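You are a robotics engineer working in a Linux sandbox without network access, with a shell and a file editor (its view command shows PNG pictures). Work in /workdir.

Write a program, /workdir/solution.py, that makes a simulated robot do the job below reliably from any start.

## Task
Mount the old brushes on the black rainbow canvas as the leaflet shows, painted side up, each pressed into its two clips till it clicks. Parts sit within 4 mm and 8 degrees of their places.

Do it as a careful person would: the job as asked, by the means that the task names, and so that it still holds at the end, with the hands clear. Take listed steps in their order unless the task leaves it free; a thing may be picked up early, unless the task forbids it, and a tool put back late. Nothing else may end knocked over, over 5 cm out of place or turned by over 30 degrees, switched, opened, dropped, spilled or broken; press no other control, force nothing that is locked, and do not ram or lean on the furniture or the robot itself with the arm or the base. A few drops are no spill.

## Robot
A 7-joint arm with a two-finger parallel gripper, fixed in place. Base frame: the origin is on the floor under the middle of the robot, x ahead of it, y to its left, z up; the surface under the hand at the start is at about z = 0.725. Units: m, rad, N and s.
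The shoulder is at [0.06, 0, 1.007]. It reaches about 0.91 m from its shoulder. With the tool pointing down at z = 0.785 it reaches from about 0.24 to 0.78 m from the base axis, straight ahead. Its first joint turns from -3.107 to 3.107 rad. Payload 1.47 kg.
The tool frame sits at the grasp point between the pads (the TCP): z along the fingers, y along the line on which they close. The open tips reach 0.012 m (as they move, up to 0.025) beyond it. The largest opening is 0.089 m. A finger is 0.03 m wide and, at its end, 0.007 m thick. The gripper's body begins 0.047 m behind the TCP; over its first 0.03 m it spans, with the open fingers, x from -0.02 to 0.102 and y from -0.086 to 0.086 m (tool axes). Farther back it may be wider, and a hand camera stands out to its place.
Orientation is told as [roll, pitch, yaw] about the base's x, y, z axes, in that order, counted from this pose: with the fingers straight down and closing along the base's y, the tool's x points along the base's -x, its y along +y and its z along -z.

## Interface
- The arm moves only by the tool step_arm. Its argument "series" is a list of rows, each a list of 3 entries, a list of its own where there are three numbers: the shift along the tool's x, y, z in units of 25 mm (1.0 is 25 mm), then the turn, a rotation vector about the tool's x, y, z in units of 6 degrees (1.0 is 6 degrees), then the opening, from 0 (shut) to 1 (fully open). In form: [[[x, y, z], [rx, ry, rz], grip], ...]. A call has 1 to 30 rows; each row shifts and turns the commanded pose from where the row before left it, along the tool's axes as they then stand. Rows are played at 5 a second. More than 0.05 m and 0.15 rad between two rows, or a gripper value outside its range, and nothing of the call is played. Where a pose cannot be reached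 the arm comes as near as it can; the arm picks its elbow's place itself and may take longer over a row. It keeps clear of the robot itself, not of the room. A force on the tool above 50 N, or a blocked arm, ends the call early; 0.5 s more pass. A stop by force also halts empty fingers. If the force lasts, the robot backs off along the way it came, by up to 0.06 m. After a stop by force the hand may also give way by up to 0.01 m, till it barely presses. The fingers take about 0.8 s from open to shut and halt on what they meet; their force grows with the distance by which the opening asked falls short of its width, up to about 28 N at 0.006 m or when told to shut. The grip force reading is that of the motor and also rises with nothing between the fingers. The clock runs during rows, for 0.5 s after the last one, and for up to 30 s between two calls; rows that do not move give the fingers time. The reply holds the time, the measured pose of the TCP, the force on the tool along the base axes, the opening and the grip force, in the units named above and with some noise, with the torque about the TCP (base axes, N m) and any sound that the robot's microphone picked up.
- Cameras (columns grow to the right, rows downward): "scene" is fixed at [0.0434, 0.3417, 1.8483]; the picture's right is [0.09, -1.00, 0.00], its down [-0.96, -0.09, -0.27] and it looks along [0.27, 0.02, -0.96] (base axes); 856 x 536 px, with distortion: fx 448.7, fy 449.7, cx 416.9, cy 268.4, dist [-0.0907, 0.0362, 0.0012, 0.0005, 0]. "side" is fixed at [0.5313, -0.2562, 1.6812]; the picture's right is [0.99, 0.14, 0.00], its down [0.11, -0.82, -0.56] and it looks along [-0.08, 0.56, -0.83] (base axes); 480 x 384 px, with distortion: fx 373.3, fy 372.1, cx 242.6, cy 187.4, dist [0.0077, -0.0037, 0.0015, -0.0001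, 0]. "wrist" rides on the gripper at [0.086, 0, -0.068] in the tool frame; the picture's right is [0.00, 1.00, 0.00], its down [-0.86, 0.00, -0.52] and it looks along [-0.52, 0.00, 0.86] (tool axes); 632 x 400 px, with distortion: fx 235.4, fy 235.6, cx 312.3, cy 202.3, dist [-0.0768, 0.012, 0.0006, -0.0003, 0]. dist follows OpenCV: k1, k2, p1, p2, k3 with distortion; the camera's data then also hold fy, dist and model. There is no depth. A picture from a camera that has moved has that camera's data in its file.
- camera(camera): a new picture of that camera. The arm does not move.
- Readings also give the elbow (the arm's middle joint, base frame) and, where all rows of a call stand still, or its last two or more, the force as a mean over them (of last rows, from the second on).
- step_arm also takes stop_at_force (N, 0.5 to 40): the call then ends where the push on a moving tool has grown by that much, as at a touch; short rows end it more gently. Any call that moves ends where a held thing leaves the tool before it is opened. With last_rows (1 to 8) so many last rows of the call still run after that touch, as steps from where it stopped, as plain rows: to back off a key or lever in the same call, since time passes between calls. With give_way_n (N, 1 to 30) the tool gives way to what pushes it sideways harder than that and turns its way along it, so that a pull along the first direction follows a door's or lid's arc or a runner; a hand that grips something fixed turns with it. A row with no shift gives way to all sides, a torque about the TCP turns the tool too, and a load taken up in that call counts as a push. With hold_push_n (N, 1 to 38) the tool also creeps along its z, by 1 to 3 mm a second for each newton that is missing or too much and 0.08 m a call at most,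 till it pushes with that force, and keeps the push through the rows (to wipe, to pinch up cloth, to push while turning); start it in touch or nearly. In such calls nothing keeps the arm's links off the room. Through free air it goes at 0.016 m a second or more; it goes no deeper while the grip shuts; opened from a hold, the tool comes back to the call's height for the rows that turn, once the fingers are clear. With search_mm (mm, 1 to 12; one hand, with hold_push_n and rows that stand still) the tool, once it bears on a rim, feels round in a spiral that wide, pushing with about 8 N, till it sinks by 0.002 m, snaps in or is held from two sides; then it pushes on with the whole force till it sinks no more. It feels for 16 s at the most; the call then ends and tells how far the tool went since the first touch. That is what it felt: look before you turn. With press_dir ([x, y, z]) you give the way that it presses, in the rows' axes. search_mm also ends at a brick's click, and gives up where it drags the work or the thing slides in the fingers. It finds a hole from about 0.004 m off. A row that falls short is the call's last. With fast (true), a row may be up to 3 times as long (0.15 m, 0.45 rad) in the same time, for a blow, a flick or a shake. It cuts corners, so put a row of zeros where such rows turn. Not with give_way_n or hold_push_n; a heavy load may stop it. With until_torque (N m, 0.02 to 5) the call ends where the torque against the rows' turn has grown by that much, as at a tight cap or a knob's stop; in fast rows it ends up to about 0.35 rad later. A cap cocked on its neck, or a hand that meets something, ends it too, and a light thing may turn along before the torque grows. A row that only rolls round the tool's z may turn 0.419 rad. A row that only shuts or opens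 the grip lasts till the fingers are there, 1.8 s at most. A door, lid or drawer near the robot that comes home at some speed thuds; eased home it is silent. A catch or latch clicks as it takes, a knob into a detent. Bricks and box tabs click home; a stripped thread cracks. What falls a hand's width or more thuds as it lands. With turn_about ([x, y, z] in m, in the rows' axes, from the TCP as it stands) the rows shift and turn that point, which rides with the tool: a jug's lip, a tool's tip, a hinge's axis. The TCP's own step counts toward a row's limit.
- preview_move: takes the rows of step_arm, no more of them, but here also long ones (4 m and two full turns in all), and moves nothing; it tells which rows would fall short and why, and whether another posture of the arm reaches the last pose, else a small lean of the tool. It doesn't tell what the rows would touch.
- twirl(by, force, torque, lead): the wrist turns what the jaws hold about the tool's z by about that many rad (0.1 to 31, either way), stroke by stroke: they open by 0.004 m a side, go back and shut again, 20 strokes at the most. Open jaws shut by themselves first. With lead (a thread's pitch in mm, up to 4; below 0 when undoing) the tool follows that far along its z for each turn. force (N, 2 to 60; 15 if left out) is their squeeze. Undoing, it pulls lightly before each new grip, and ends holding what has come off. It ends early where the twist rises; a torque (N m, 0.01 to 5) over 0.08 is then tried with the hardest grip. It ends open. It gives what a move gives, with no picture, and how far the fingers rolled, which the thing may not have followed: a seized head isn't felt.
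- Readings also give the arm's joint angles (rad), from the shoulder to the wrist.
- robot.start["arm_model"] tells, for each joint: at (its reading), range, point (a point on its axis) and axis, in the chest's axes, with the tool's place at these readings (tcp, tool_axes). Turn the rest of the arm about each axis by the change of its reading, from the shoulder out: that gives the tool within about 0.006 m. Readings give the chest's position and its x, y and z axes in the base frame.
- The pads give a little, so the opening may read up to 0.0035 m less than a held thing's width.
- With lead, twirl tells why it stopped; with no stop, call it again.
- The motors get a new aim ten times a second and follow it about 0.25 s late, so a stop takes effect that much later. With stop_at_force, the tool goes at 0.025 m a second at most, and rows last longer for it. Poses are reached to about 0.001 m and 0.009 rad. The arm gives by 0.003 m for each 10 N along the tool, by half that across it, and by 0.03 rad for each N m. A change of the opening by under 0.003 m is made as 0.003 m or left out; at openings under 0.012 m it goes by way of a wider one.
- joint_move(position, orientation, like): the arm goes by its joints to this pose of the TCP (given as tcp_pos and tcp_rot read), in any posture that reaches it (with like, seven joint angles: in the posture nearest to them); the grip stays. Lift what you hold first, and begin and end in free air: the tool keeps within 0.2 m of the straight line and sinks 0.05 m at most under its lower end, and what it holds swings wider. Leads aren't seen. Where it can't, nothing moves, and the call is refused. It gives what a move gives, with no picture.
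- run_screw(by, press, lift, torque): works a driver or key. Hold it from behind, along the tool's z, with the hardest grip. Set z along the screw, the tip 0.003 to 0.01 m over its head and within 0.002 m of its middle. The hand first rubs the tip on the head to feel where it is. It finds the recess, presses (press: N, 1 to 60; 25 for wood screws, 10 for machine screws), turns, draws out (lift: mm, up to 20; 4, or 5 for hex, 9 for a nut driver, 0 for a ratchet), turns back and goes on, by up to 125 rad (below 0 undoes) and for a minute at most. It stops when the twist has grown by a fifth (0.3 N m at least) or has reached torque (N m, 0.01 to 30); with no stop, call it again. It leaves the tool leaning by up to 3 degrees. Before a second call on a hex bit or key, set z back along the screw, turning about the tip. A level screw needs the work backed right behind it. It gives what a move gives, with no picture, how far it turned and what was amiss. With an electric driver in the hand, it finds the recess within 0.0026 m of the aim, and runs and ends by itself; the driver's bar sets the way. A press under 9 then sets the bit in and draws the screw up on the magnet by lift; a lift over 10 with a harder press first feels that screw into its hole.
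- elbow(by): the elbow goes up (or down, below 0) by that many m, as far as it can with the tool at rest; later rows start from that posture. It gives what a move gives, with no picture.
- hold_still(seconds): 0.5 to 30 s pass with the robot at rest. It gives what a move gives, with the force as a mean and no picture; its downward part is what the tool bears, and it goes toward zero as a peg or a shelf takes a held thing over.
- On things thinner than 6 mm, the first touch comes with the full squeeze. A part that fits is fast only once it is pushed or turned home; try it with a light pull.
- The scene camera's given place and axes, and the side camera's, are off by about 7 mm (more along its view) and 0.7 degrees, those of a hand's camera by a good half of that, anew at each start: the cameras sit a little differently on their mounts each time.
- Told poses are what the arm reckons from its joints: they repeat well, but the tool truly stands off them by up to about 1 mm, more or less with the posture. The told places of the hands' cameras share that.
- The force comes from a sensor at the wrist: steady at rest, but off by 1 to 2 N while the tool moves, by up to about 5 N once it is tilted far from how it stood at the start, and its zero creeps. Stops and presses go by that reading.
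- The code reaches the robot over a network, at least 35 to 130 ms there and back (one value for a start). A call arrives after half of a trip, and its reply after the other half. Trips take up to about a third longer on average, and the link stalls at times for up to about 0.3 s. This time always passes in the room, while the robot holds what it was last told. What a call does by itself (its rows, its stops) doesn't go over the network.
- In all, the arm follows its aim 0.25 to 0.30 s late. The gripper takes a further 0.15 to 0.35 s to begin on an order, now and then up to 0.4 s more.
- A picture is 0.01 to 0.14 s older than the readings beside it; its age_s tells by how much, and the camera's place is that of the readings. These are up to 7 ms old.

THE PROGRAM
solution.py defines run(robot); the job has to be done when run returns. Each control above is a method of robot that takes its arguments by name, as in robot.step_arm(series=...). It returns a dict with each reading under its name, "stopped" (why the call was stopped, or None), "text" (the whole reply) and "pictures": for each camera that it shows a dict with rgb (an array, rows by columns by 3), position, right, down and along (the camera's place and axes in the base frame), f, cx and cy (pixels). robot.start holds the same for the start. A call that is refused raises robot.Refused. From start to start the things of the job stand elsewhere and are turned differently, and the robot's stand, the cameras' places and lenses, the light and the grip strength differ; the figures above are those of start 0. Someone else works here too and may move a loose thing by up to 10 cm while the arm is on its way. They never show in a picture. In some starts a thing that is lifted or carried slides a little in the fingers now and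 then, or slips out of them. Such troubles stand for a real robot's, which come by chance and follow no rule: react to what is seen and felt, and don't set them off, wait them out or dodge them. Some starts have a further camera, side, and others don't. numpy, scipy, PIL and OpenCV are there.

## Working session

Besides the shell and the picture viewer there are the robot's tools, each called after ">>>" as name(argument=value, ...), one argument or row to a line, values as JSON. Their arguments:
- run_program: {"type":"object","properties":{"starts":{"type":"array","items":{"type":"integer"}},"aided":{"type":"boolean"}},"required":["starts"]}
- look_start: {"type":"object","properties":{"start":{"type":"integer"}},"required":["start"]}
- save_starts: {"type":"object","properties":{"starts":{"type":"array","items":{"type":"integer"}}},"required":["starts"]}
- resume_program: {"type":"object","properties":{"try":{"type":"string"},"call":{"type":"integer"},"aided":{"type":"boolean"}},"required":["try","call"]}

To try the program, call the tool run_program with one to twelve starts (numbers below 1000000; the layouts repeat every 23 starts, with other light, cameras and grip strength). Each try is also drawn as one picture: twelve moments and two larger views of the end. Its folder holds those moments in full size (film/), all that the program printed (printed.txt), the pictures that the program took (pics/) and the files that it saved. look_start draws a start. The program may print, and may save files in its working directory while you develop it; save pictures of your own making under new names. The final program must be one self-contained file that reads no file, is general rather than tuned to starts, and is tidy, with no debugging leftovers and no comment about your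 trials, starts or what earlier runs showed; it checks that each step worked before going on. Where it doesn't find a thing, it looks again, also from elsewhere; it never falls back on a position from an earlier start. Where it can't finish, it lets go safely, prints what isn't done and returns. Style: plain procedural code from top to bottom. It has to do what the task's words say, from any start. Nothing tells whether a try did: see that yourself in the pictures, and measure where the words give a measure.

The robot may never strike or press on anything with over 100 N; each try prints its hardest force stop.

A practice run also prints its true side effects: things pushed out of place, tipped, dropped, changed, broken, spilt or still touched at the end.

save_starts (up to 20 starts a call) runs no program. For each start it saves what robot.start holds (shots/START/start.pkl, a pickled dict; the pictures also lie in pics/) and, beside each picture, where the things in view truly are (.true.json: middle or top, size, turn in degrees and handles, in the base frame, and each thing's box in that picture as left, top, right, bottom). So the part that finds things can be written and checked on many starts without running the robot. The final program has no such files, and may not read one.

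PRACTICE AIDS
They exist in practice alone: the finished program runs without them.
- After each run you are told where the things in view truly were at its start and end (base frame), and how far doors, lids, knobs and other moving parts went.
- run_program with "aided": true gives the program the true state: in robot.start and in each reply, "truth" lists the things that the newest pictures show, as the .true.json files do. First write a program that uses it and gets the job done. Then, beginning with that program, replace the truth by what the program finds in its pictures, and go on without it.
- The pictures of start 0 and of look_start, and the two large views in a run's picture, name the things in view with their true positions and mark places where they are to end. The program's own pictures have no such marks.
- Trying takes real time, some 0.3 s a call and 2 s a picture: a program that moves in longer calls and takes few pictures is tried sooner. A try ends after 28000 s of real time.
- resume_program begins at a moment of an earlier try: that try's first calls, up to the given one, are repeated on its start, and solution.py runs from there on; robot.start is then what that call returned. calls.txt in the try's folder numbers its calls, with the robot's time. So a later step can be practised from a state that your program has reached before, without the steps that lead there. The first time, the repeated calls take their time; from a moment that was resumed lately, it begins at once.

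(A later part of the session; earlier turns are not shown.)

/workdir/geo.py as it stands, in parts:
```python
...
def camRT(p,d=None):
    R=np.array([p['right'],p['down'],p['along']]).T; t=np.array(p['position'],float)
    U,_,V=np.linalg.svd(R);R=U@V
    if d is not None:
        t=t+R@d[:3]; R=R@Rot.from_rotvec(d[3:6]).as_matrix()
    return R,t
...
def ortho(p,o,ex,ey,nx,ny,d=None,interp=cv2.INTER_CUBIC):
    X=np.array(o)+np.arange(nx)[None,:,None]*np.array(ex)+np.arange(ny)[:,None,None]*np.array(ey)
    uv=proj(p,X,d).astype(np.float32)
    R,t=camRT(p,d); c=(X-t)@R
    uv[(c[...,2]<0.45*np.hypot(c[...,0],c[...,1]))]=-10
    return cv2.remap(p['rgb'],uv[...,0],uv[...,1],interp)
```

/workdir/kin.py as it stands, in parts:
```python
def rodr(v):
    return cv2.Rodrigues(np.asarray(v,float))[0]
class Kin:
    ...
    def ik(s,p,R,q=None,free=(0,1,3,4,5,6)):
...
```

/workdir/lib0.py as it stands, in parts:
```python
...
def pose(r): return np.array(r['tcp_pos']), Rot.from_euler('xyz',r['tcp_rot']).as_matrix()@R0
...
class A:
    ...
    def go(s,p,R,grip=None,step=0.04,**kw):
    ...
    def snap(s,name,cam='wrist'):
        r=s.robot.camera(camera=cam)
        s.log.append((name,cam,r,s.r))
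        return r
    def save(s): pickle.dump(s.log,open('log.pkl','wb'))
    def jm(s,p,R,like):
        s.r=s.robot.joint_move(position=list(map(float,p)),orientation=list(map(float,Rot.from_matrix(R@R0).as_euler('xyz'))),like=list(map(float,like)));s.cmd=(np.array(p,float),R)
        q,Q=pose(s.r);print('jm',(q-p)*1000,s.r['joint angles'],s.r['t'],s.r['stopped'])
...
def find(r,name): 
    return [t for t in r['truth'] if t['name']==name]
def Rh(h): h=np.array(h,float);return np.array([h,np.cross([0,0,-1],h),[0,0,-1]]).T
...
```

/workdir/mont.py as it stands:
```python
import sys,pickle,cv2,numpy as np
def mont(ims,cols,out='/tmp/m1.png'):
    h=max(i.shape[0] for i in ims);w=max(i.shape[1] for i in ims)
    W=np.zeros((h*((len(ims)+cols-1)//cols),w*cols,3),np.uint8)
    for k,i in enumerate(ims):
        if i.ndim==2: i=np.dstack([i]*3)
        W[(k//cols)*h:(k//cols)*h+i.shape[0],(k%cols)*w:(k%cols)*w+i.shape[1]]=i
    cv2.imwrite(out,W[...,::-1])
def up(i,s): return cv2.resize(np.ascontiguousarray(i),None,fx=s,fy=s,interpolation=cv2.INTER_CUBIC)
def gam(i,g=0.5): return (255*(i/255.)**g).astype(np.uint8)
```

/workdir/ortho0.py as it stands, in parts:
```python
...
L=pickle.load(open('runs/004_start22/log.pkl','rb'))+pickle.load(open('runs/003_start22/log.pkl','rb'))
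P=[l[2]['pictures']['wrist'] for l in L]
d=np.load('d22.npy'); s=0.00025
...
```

>>> run_program(
  starts=[22],
  aided=true,
)

```text
start 22: the program ran to its end; ended at 270 s after 267 calls; force stops 1, the hardest at 57 N; side effects: none; picture: runs/008_start22/film.png
truly, at the start (base frame, m): black rainbow canvas middle [0.435, 0.035, 0.744], turned -90.0 degrees; flat green brush middle [0.339, 0.438, 0.747], turned -162.0 degrees; pointed green brush middle [0.448, 0.409, 0.749], turned 7.0 degrees; flat yellow brush middle [0.26, 0.349, 0.731], turned 2.0 degrees; pointed yellow brush middle [0.409, -0.286, 0.749], turned -174.0 degrees; pointed orange brush middle [0.586, -0.223, 0.743], turned 3.0 degrees; flat orange brush middle [0.582, 0.453, 0.749], turned 9.0 degrees; flat red brush middle [0.494, 0.416, 0.749], turned 7.0 degrees; pointed red brush middle [0.403, 0.402, 0.749], turned 7.0 degrees; flat pink brush middle [0.532, -0.292, 0.749], turned 180.0 degrees; pointed pink brush middle [0.302, -0.288, 0.749], turned 180.0 degrees; pointed purple brush middle [0.486, -0.302, 0.749], turned 180.0 degrees; flat purple brush middle [0.639, -0.323, 0.731], turned -8.0 degrees; pointed blue brush middle [0.655, 0.364, 0.731], turned -169.0 degrees; flat blue brush middle [0.263, -0.352, 0.731], turned 178.0 degrees; brush picture leaflet middle [0.719, 0.035, 0.858], turned -90.0 degrees
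truly, at the end (base frame, m): black rainbow canvas middle [0.437, 0.034, 0.744], turned -90.0 degrees; flat green brush middle [0.339, 0.438, 0.747], turned -162.0 degrees; pointed green brush middle [0.435, 0.182, 0.757], turned 90.0 degrees; flat yellow brush middle [0.26, 0.349, 0.731], turned 2.0 degrees; pointed yellow brush middle [0.409, -0.286, 0.749], turned -174.0 degrees; pointed orange brush middle [0.586, -0.223, 0.743], turned 3.0 degrees; flat orange brush middle [0.582, 0.453, 0.749], turned 9.0 degrees; flat red brush middle [0.436, 0.047, 0.757], turned -90.0 degrees; pointed red brush middle [0.432, 0.02, 0.757], turned -90.0 degrees; flat pink brush middle [0.532, -0.292, 0.749], turned 180.0 degrees; pointed pink brush middle [0.302, -0.288, 0.749], turned 180.0 degrees; pointed purple brush middle [0.486, -0.302, 0.749], turned 180.0 degrees; flat purple brush middle [0.639, -0.323, 0.731], turned -8.0 degrees; pointed blue brush middle [0.655, 0.364, 0.731], turned -169.0 degrees; flat blue brush middle [0.263, -0.352, 0.731], turned 178.0 degrees; brush picture leaflet middle [0.719, 0.035, 0.858], turned -90.0 degrees
] [0.1373 0.4012 0.0908] None [-0.8, -0.3, -0.8] 0.0119 ['stops so far: 1, the hardest at 57 N']
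go [0.4305 0.0113 0.7763] err [-0.7    -0.25   -0.0535] [0.0227 0.4011 0.0912] None [-0.4, -2.0, 0.1] 0.0119 ['stops so far: 1, the hardest at 57 N']
HELD 0 30 [([0.429, 0.02, 0.76], -90.0, 30, [0.751, 0.768])]
grip 0.0176 0.2 [0.4297, 0.011, 0.7762] 254.7
go [0.4305 0.0113 0.7908] err [-0.8    -0.25   -0.9535] [-0.0919  0.401   0.0916] None [-0.7, -0.5, -0.7] 0.0176 ['stops so far: 1, the hardest at 57 N']
FREE [([0.432, 0.02, 0.758], -90.0, 1, [0.75, 0.766])]
go [0.4305 0.0215 0.8285] err [-0.2 -0.1 -1.4] [-0.1715  0.1152 -0.4349] None [0.0, 0.3, -0.2] 0.0176 ['stops so far: 1, the hardest at 57 N']
go [ 0.4305 -0.1085  0.798 ] err [-1.2  0.3 -0.6] [ 0.1147  0.0571 -0.2059] None [-0.1, 0.1, -0.5] 0.0176 ['stops so far: 1, the hardest at 57 N']
go [0.4305 0.1515 0.798 ] err [-0.1 -0.2 -0.6] [-0.2288  0.1153 -0.3775] None [-0.2, 0.1, 0.1] 0.0176 ['stops so far: 1, the hardest at 57 N']
go [0.4305 0.0215 0.8285] err [-1.  -0.3 -0.2] [ 0.1146 -0.0002 -0.2058] None [0.4, 0.1, -0.5] 0.0176 ['stops so far: 1, the hardest at 57 N']
go [0.4305 0.0215 0.8285] err [-0.7 -0.4 -0.3] [ 0.0001  0.0573 -0.2631] None [0.1, 0.3, 0.0] 0.0176 ['mean force: [0.16, 0.15, -0.05]', 'stops so far: 1, the hardest at 57 N']
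grip 0.0 22.4 [0.4298, 0.0211, 0.8282] 263.7
go [0.434  0.0215 0.793 ] err [-0.6 -0.2 -0.7] [ 0.0004  0.1719 -0.2631] None [0.6, -0.3, 0.2] 0.0 ['stops so far: 1, the hardest at 57 N']
go [0.434  0.0215 0.7885] err [-0.4  0.2 -0.1] [ 0.0001  0.0573 -0.2631] None [0.3, -0.1, 0.5] 0.0 ['stops so far: 1, the hardest at 57 N']
go [0.4322 0.0214 0.7845] err [1.597  0.2033 3.6   ] [-0.1145  0.0576 -0.2631] None [-1.1, 0.2, 12.6] 0.0 ['stops so far: 1, the hardest at 57 N']
go [0.4304 0.0213 0.7805] err [3.1941 0.5066 6.7   ] [-0.1714  0.2296 -0.2628] None [-2.7, -0.7, 23.3] 0.0 ['heard: snap', 'stops so far: 1, the hardest at 57 N']
go [0.4286 0.0212 0.7765] err [ 5.0911  0.6099 10.5   ] [-0.2858  0.2871 -0.2624] None [-5.1, -1.1, 34.8] 0.0 ['stops so far: 1, the hardest at 57 N']
go [0.4268 0.0211 0.7725] err [ 6.8881  0.7132 14.3   ] [-0.4003  0.2876 -0.3194] None [-6.0, -1.7, 47.8] 0.0 ['stops so far: 1, the hardest at 57 N']
go [0.434  0.0215 0.843 ] err [-0.4 -0.  -1.3] [-0.1146  0.0002 -0.2058] None [-0.1, 0.2, 0.0] 0.0 ['stops so far: 1, the hardest at 57 N']
END [([0.432, 0.02, 0.757], -90.0, 0, [0.751, 0.763])] [([0.437, 0.034, 0.744], -90.0, 0, [0.725, 0.763])]
```

```bash
cd /workdir; d=$(ls -d runs/*_start22 | tail -1); grep -E "HELD|FREE|END" $d/printed.txt; python3 - $d <<'EOF'
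import sys,re
for l in open(sys.argv[1]+'/printed.txt'):
    m=re.search(r'None \[(.*?)\] (\S+) (.*)',l)
    if m:
        f=eval(m.group(1))
        if max(map(abs,f))>2 or len(m.group(3))>3: print(l[:60],f,m.group(2),m.group(3))
    elif 'stopped' in l: print(l[:200])
EOF
```

```text
HELD 0 12 [([0.433, 0.184, 0.76], -90.0, 12, [0.753, 0.768])]
FREE [([0.432, 0.183, 0.758], -90.0, 1, [0.75, 0.766])]
HELD 0 18 [([0.433, 0.183, 0.759], -90.0, 19, [0.75, 0.769])]
FREE [([0.433, 0.183, 0.759], -90.0, 19, [0.75, 0.768])]
HELD -10 30 [([0.433, 0.182, 0.761], -90.0, 32, [0.751, 0.771])]
FREE [([0.432, 0.183, 0.757], -90.0, 45, [0.749, 0.766])]
HELD -10 30 [([0.433, 0.183, 0.759], -90.0, 7, [0.751, 0.766])]
FREE [([0.432, 0.183, 0.758], -90.0, 1, [0.75, 0.766])]
HELD -10 30 [([0.433, 0.183, 0.759], -91.0, 39, [0.749, 0.768])]
FREE [([0.433, 0.183, 0.757], -90.0, 45, [0.749, 0.766])]
HELD -10 30 [([0.432, 0.183, 0.758], -89.0, 83, [0.751, 0.765])]
FREE [([0.432, 0.182, 0.757], 28.0, 90, [0.751, 0.763])]
HELD -10 30 [([0.432, 0.183, 0.758], 90.0, 128, [0.749, 0.767])]
FREE [([0.432, 0.182, 0.757], 90.0, 135, [0.749, 0.766])]
HELD -10 30 [([0.432, 0.182, 0.758], 90.0, 174, [0.751, 0.765])]
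FREE [([0.432, 0.182, 0.757], 90.0, 180, [0.751, 0.763])]
HELD -10 30 [([0.432, 0.182, 0.758], 90.0, 141, [0.749, 0.767])]
FREE [([0.432, 0.182, 0.758], 90.0, 152, [0.749, 0.767])]
HELD -10 30 [([0.433, 0.181, 0.759], 90.0, 111, [0.751, 0.767])]
FREE [([0.433, 0.182, 0.757], 90.0, 135, [0.749, 0.766])]
END [([0.433, 0.182, 0.757], 90.0, 135, [0.749, 0.766])] [([0.436, 0.033, 0.744], -90.0, 0, [0.725, 0.763])]
HELD 0 15 [([0.436, 0.046, 0.76], -90.0, 15, [0.752, 0.769])]
FREE [([0.436, 0.045, 0.758], -90.0, 1, [0.75, 0.766])]
HELD 0 15 [([0.437, 0.046, 0.76], -91.0, 15, [0.75, 0.77])]
FREE [([0.436, 0.046, 0.758], -90.0, 1, [0.75, 0.766])]
HELD 0 -10 [([0.436, 0.046, 0.759], -90.0, 10, [0.749, 0.769])]
FREE [([0.436, 0.046, 0.758], -90.0, 1, [0.75, 0.766])]
HELD -10 30 [([0.436, 0.047, 0.759], -90.0, 39, [0.746, 0.771])]
FREE [([0.436, 0.046, 0.757], -90.0, 45, [0.746, 0.768])]
HELD 30 -10 [([0.436, 0.046, 0.76], -90.0, 11, [0.752, 0.768])]
FREE [([0.435, 0.047, 0.758], -90.0, 1, [0.75, 0.766])]
END [([0.436, 0.047, 0.757], -90.0, 0, [0.751, 0.763])] [([0.437, 0.033, 0.744], -90.0, 0, [0.725, 0.763])]
HELD 0 30 [([0.429, 0.02, 0.76], -90.0, 30, [0.751, 0.768])]
FREE [([0.432, 0.02, 0.758], -90.0, 1, [0.75, 0.766])]
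END [([0.432, 0.02, 0.757], -90.0, 0, [0.751, 0.763])] [([0.437, 0.034, 0.744], -90.0, 0, [0.725, 0.763])]
go [0.4337 0.1792 0.7786] err [-0.05    0.3622  1.448 ] [-0. (-2.4, -0.6, 3.1) 0.0119 []
go [0.4337 0.1835 0.8285] err [ 0.25 -2.3  -0.2 ] [-0.1146   (0.1, -0.2, -0.3) 0.018 ['mean force: [0.22, -0.08, -0.52]']
go [0.4324 0.183  0.7845] err [ 1.077  -1.7709  2.9   ] [-0. (-1.4, -0.6, 8.1) 0.0 []
go [0.4313 0.1824 0.7805] err [ 2.1541 -1.2417  6.9   ] [ 0. (-2.6, -1.5, 17.8) 0.0 []
go [0.4303 0.1819 0.7765] err [ 3.2311 -0.6126 10.8   ] [ 0. (-4.2, -4.1, 28.0) 0.0 []
go [0.4292 0.1814 0.7725] err [ 4.3081 -0.0834 14.7   ] [ 0. (-4.7, -5.6, 37.3) 0.0 []
go [0.4333 0.0432 0.7783] err [-0.65   -1.9942  0.6985] [-0. (-2.4, 0.2, 2.5) 0.0119 []
go [0.4333 0.0432 0.7783] err [ 0.35   -1.9942  1.6985] [-0. (-1.5, -0.5, 3.8) 0.0119 []
go [0.4333 0.0521 0.7932] err [ 0.35   -1.8598  0.2114] [-0. (0.4, -0.1, -0.4) 0.018 ['mean force: [0.5, -0.18, -0.35]']
go [0.4333 0.0383 0.7908] err [ 0.45   -2.05    0.4465] [ 0. (-0.9, -0.8, -0.8) 0.018 ['mean force: [-0.83, -0.77, -0.73]']
go [0.4333 0.0521 0.7787] err [ 0.15   -1.9598  1.2114] [-0. (-0.1, -0.6, 2.5) 0.0119 []
go [0.4333 0.0485 0.8285] err [ 0.45 -2.3   0.2 ] [ 0.0001 - (0.3, 0.0, -0.1) 0.018 ['mean force: [0.22, -0.1, -0.17]']
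go [0.4349 0.0484 0.7845] err [ 0.9951 -2.0231  3.5   ] [-0. (-3.6, -0.9, 11.8) 0.0 []
go [0.4343 0.0483 0.7805] err [ 1.5901 -2.0463  6.7   ] [-0. (-7.6, -1.3, 22.2) 0.0 ['heard: snap']
go [0.4337 0.0483 0.7765] err [ 2.2852 -1.8694 10.5   ] [-0. (-9.8, -3.2, 33.6) 0.0 []
go [0.4331 0.0482 0.7725] err [ 4.2802 -1.5926 14.9   ] [-0.1725  0.2287  0.3208] stopped in row 1: the force on the tool passed its limit at 57 N (the readings are from after the stop); the commanded
go [0.4355 0.0485 0.843 ] err [-0.7  0.2 -1.5] [-0.1147  0.0 (0.1, -0.2, -0.2) 0.0 ['stops so far: 1, the hardest at 57 N']
go [0.4029 0.4025 0.849 ] err [-0.0391  0.5037 -0.3   ] [-0. (0.2, 0.3, 0.0) 0.0266 ['stops so far: 1, the hardest at 57 N']
go [0.4029 0.4025 0.7695] err [-0.0391  0.6037 -0.9   ] [-0. (0.3, -0.2, -0.1) 0.0266 ['stops so far: 1, the hardest at 57 N']
go [0.4029 0.4025 0.849 ] err [-0.1391  0.3037 -0.1   ] [-0. (0.1, -0.1, -0.4) 0.0119 ['stops so far: 1, the hardest at 57 N']
go [0.4305 0.0215 0.8385] err [-0.6  0.2 -1. ] [-0.0001  0.1 (-0.1, -0.2, -0.3) 0.0119 ['stops so far: 1, the hardest at 57 N']
go [0.4305 0.0113 0.7798] err [-0.7     0.45   -0.5535] [0.1 (-0.8, -0.3, -0.8) 0.0119 ['stops so far: 1, the hardest at 57 N']
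go [0.4305 0.0113 0.7763] err [-0.7    -0.25   -0.0535] [0.0 (-0.4, -2.0, 0.1) 0.0119 ['stops so far: 1, the hardest at 57 N']
go [0.4305 0.0113 0.7908] err [-0.8    -0.25   -0.9535] [-0. (-0.7, -0.5, -0.7) 0.0176 ['stops so far: 1, the hardest at 57 N']
go [0.4305 0.0215 0.8285] err [-0.2 -0.1 -1.4] [-0.1715  0.1 (0.0, 0.3, -0.2) 0.0176 ['stops so far: 1, the hardest at 57 N']
go [ 0.4305 -0.1085  0.798 ] err [-1.2  0.3 -0.6] [ 0.1147   (-0.1, 0.1, -0.5) 0.0176 ['stops so far: 1, the hardest at 57 N']
go [0.4305 0.1515 0.798 ] err [-0.1 -0.2 -0.6] [-0.2288  0.1 (-0.2, 0.1, 0.1) 0.0176 ['stops so far: 1, the hardest at 57 N']
go [0.4305 0.0215 0.8285] err [-1.  -0.3 -0.2] [ 0.1146 -0.0 (0.4, 0.1, -0.5) 0.0176 ['stops so far: 1, the hardest at 57 N']
go [0.4305 0.0215 0.8285] err [-0.7 -0.4 -0.3] [ 0.0001  0.0 (0.1, 0.3, 0.0) 0.0176 ['mean force: [0.16, 0.15, -0.05]', 'stops so far: 1, the hardest at 57 N']
go [0.434  0.0215 0.793 ] err [-0.6 -0.2 -0.7] [ 0.0004  0.1 (0.6, -0.3, 0.2) 0.0 ['stops so far: 1, the hardest at 57 N']
go [0.434  0.0215 0.7885] err [-0.4  0.2 -0.1] [ 0.0001  0.0 (0.3, -0.1, 0.5) 0.0 ['stops so far: 1, the hardest at 57 N']
go [0.4322 0.0214 0.7845] err [1.597  0.2033 3.6   ] [-0.114 (-1.1, 0.2, 12.6) 0.0 ['stops so far: 1, the hardest at 57 N']
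go [0.4304 0.0213 0.7805] err [3.1941 0.5066 6.7   ] [-0.171 (-2.7, -0.7, 23.3) 0.0 ['heard: snap', 'stops so far: 1, the hardest at 57 N']
go [0.4286 0.0212 0.7765] err [ 5.0911  0.6099 10.5   ] [-0. (-5.1, -1.1, 34.8) 0.0 ['stops so far: 1, the hardest at 57 N']
go [0.4268 0.0211 0.7725] err [ 6.8881  0.7132 14.3   ] [-0. (-6.0, -1.7, 47.8) 0.0 ['stops so far: 1, the hardest at 57 N']
go [0.434  0.0215 0.843 ] err [-0.4 -0.  -1.3] [-0.1146  0.0 (-0.1, 0.2, 0.0) 0.0 ['stops so far: 1, the hardest at 57 N']
```

```bash
cd /workdir; cat > o1.py <<'EOF'
from geo import *
L=pickle.load(open('runs/008_start22/log.pkl','rb'))
d=np.load('d22.npy')
I=[]
for l in L:
    if l[0].startswith('side'):
        i=int(l[0][4:]);name={1:'pointed green brush',6:'flat red brush',7:'pointed red brush'}[i]
        t=find(l[2],name)[0];p=l[2]['pictures']['wrist'];c=np.array(t['centre'])
        R,o=camRT(p,d);w=o-c;w[0]=0;w/=np.linalg.norm(w);n=np.cross([1,0,0],w);s=0.00025
        im=ortho(p,c-[0.11,0,0]-n*0.015,[s,0,0],n*s,880,120,d).copy()
        cv2.putText(im,'%d view %.0f'%(t['tilt'],np.degrees(np.arctan2(w[1],w[2]))),(5,15),0,.5,(255,255,255));I.append(im)
mont(I,2)
EOF
python3 o1.py
```

```text
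(no output)
```

View /tmp/m1.png

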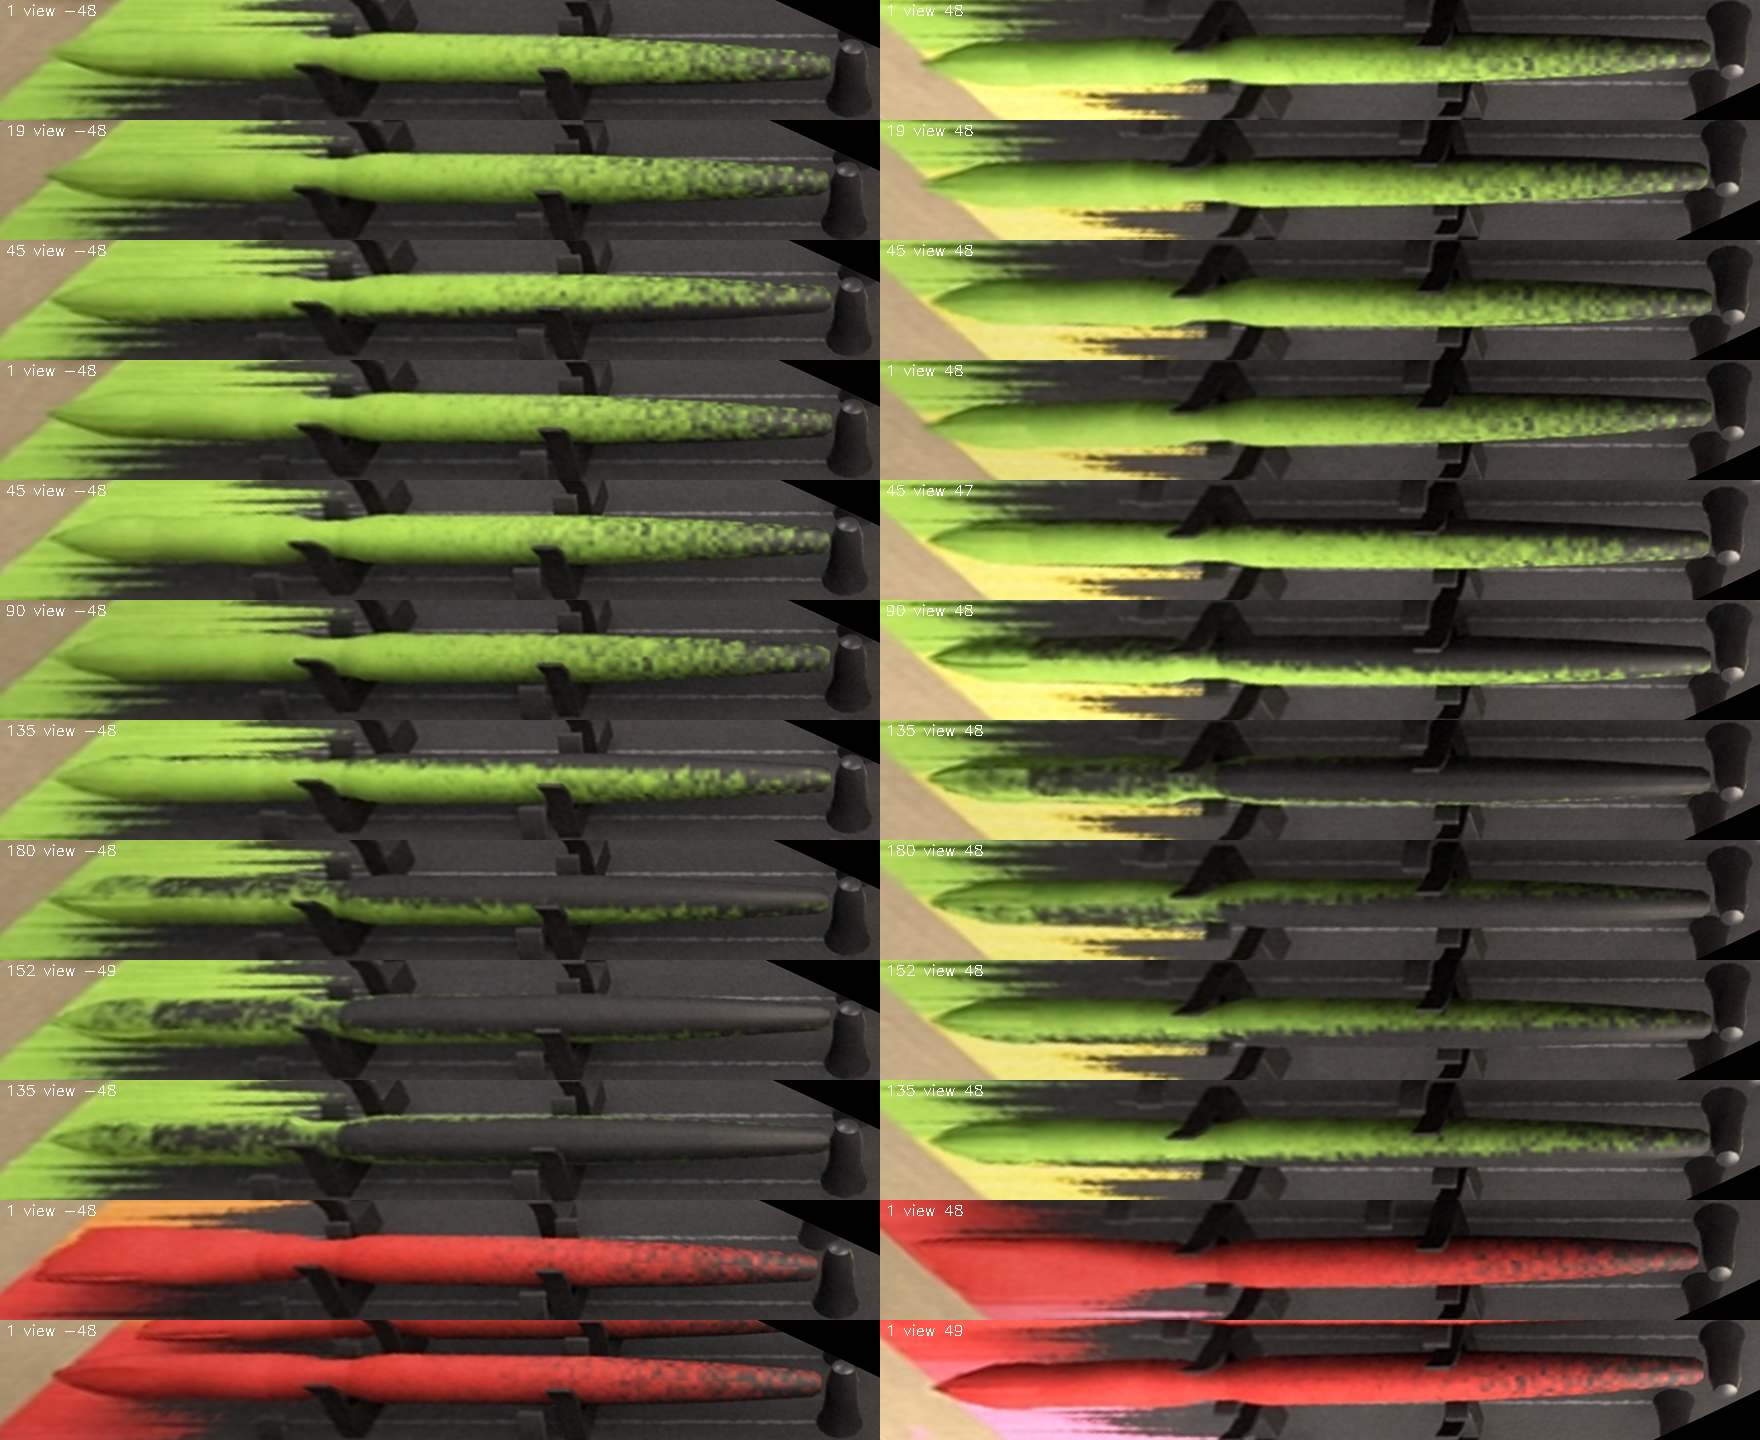

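```bash
cd /workdir; cat > ex6.py <<'EOF'
def run(robot):
    a=A(robot);K=Kin(robot.start);a.log.append(('start','all',robot.start,robot.start))
    def unit(v): v=np.array(v,float);return v/np.linalg.norm(v)
    def radial(p): return unit([p[0]-.06,p[1],0])
    def leanR(h,toward,deg): return rodr(np.cross(toward,[0,0,1])*np.radians(deg))@Rh(h)
    p,R=pose(a.r);rad=radial(p)
    q=np.r_[np.array([.06,0])+rad[:2]*0.33,1.10]
    a.go(q,R,grip=0.3)
    R=leanR(rad,rad,25);a.jm(q,R,K.ik(q,R)[0])
    a.snap('high');T=a.snap('scene','scene')
    t=find(T,'black rainbow canvas')[0];c=np.array(t['centre']);c[2]=0.743;y=np.radians(t['yaw']);u=np.array([np.cos(y),np.sin(y),0]);v=np.cross([0,0,1],u)
    def cam(uu,vv,hh,R,name):
        a.go(c+u*uu+v*vv+[0,0,hh]-R@np.array([.086,0,-.068]),R);a.snap(name)
    cam(0,0.03,0.30,leanR(v,v,20),'cal')
    for yaw in (-70,70):
        h=rodr([0,0,np.radians(yaw)])@v
        cam(h@u*0.07,0.02,0.24,leanR(h,h,15),'cal')
    cam(0,0.12,0.17,leanR(v,v,0),'cal')
    cam(0,-0.02,0.17,leanR(v,v,35),'cal')
    for uu in (-0.38,0.38):
        for vv in (-0.04,0.14)[::1 if uu<0 else -1]:
            if vv>0 and uu>0: a.go(c+u*uu-v*0.02+[0,0,0.2],leanR(v,v,25))
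            cam(uu,vv,0.28,leanR(v,v,25),'survey')
        if uu<0: cam(uu,-0.04,0.28,leanR(v,v,25),'survey2')
    a.save()
EOF
cat lib0.py kin.py ex6.py > solution.py; sed -i "s/^        print('go',.*/        if np.linalg.norm(q-p)>0.003: print('go',np.array(p),(q-p)*1000,s.r['joint angles'])/" solution.py; sed -i "s/;print('jm'.*//" solution.py
```

```text
(no output)
```

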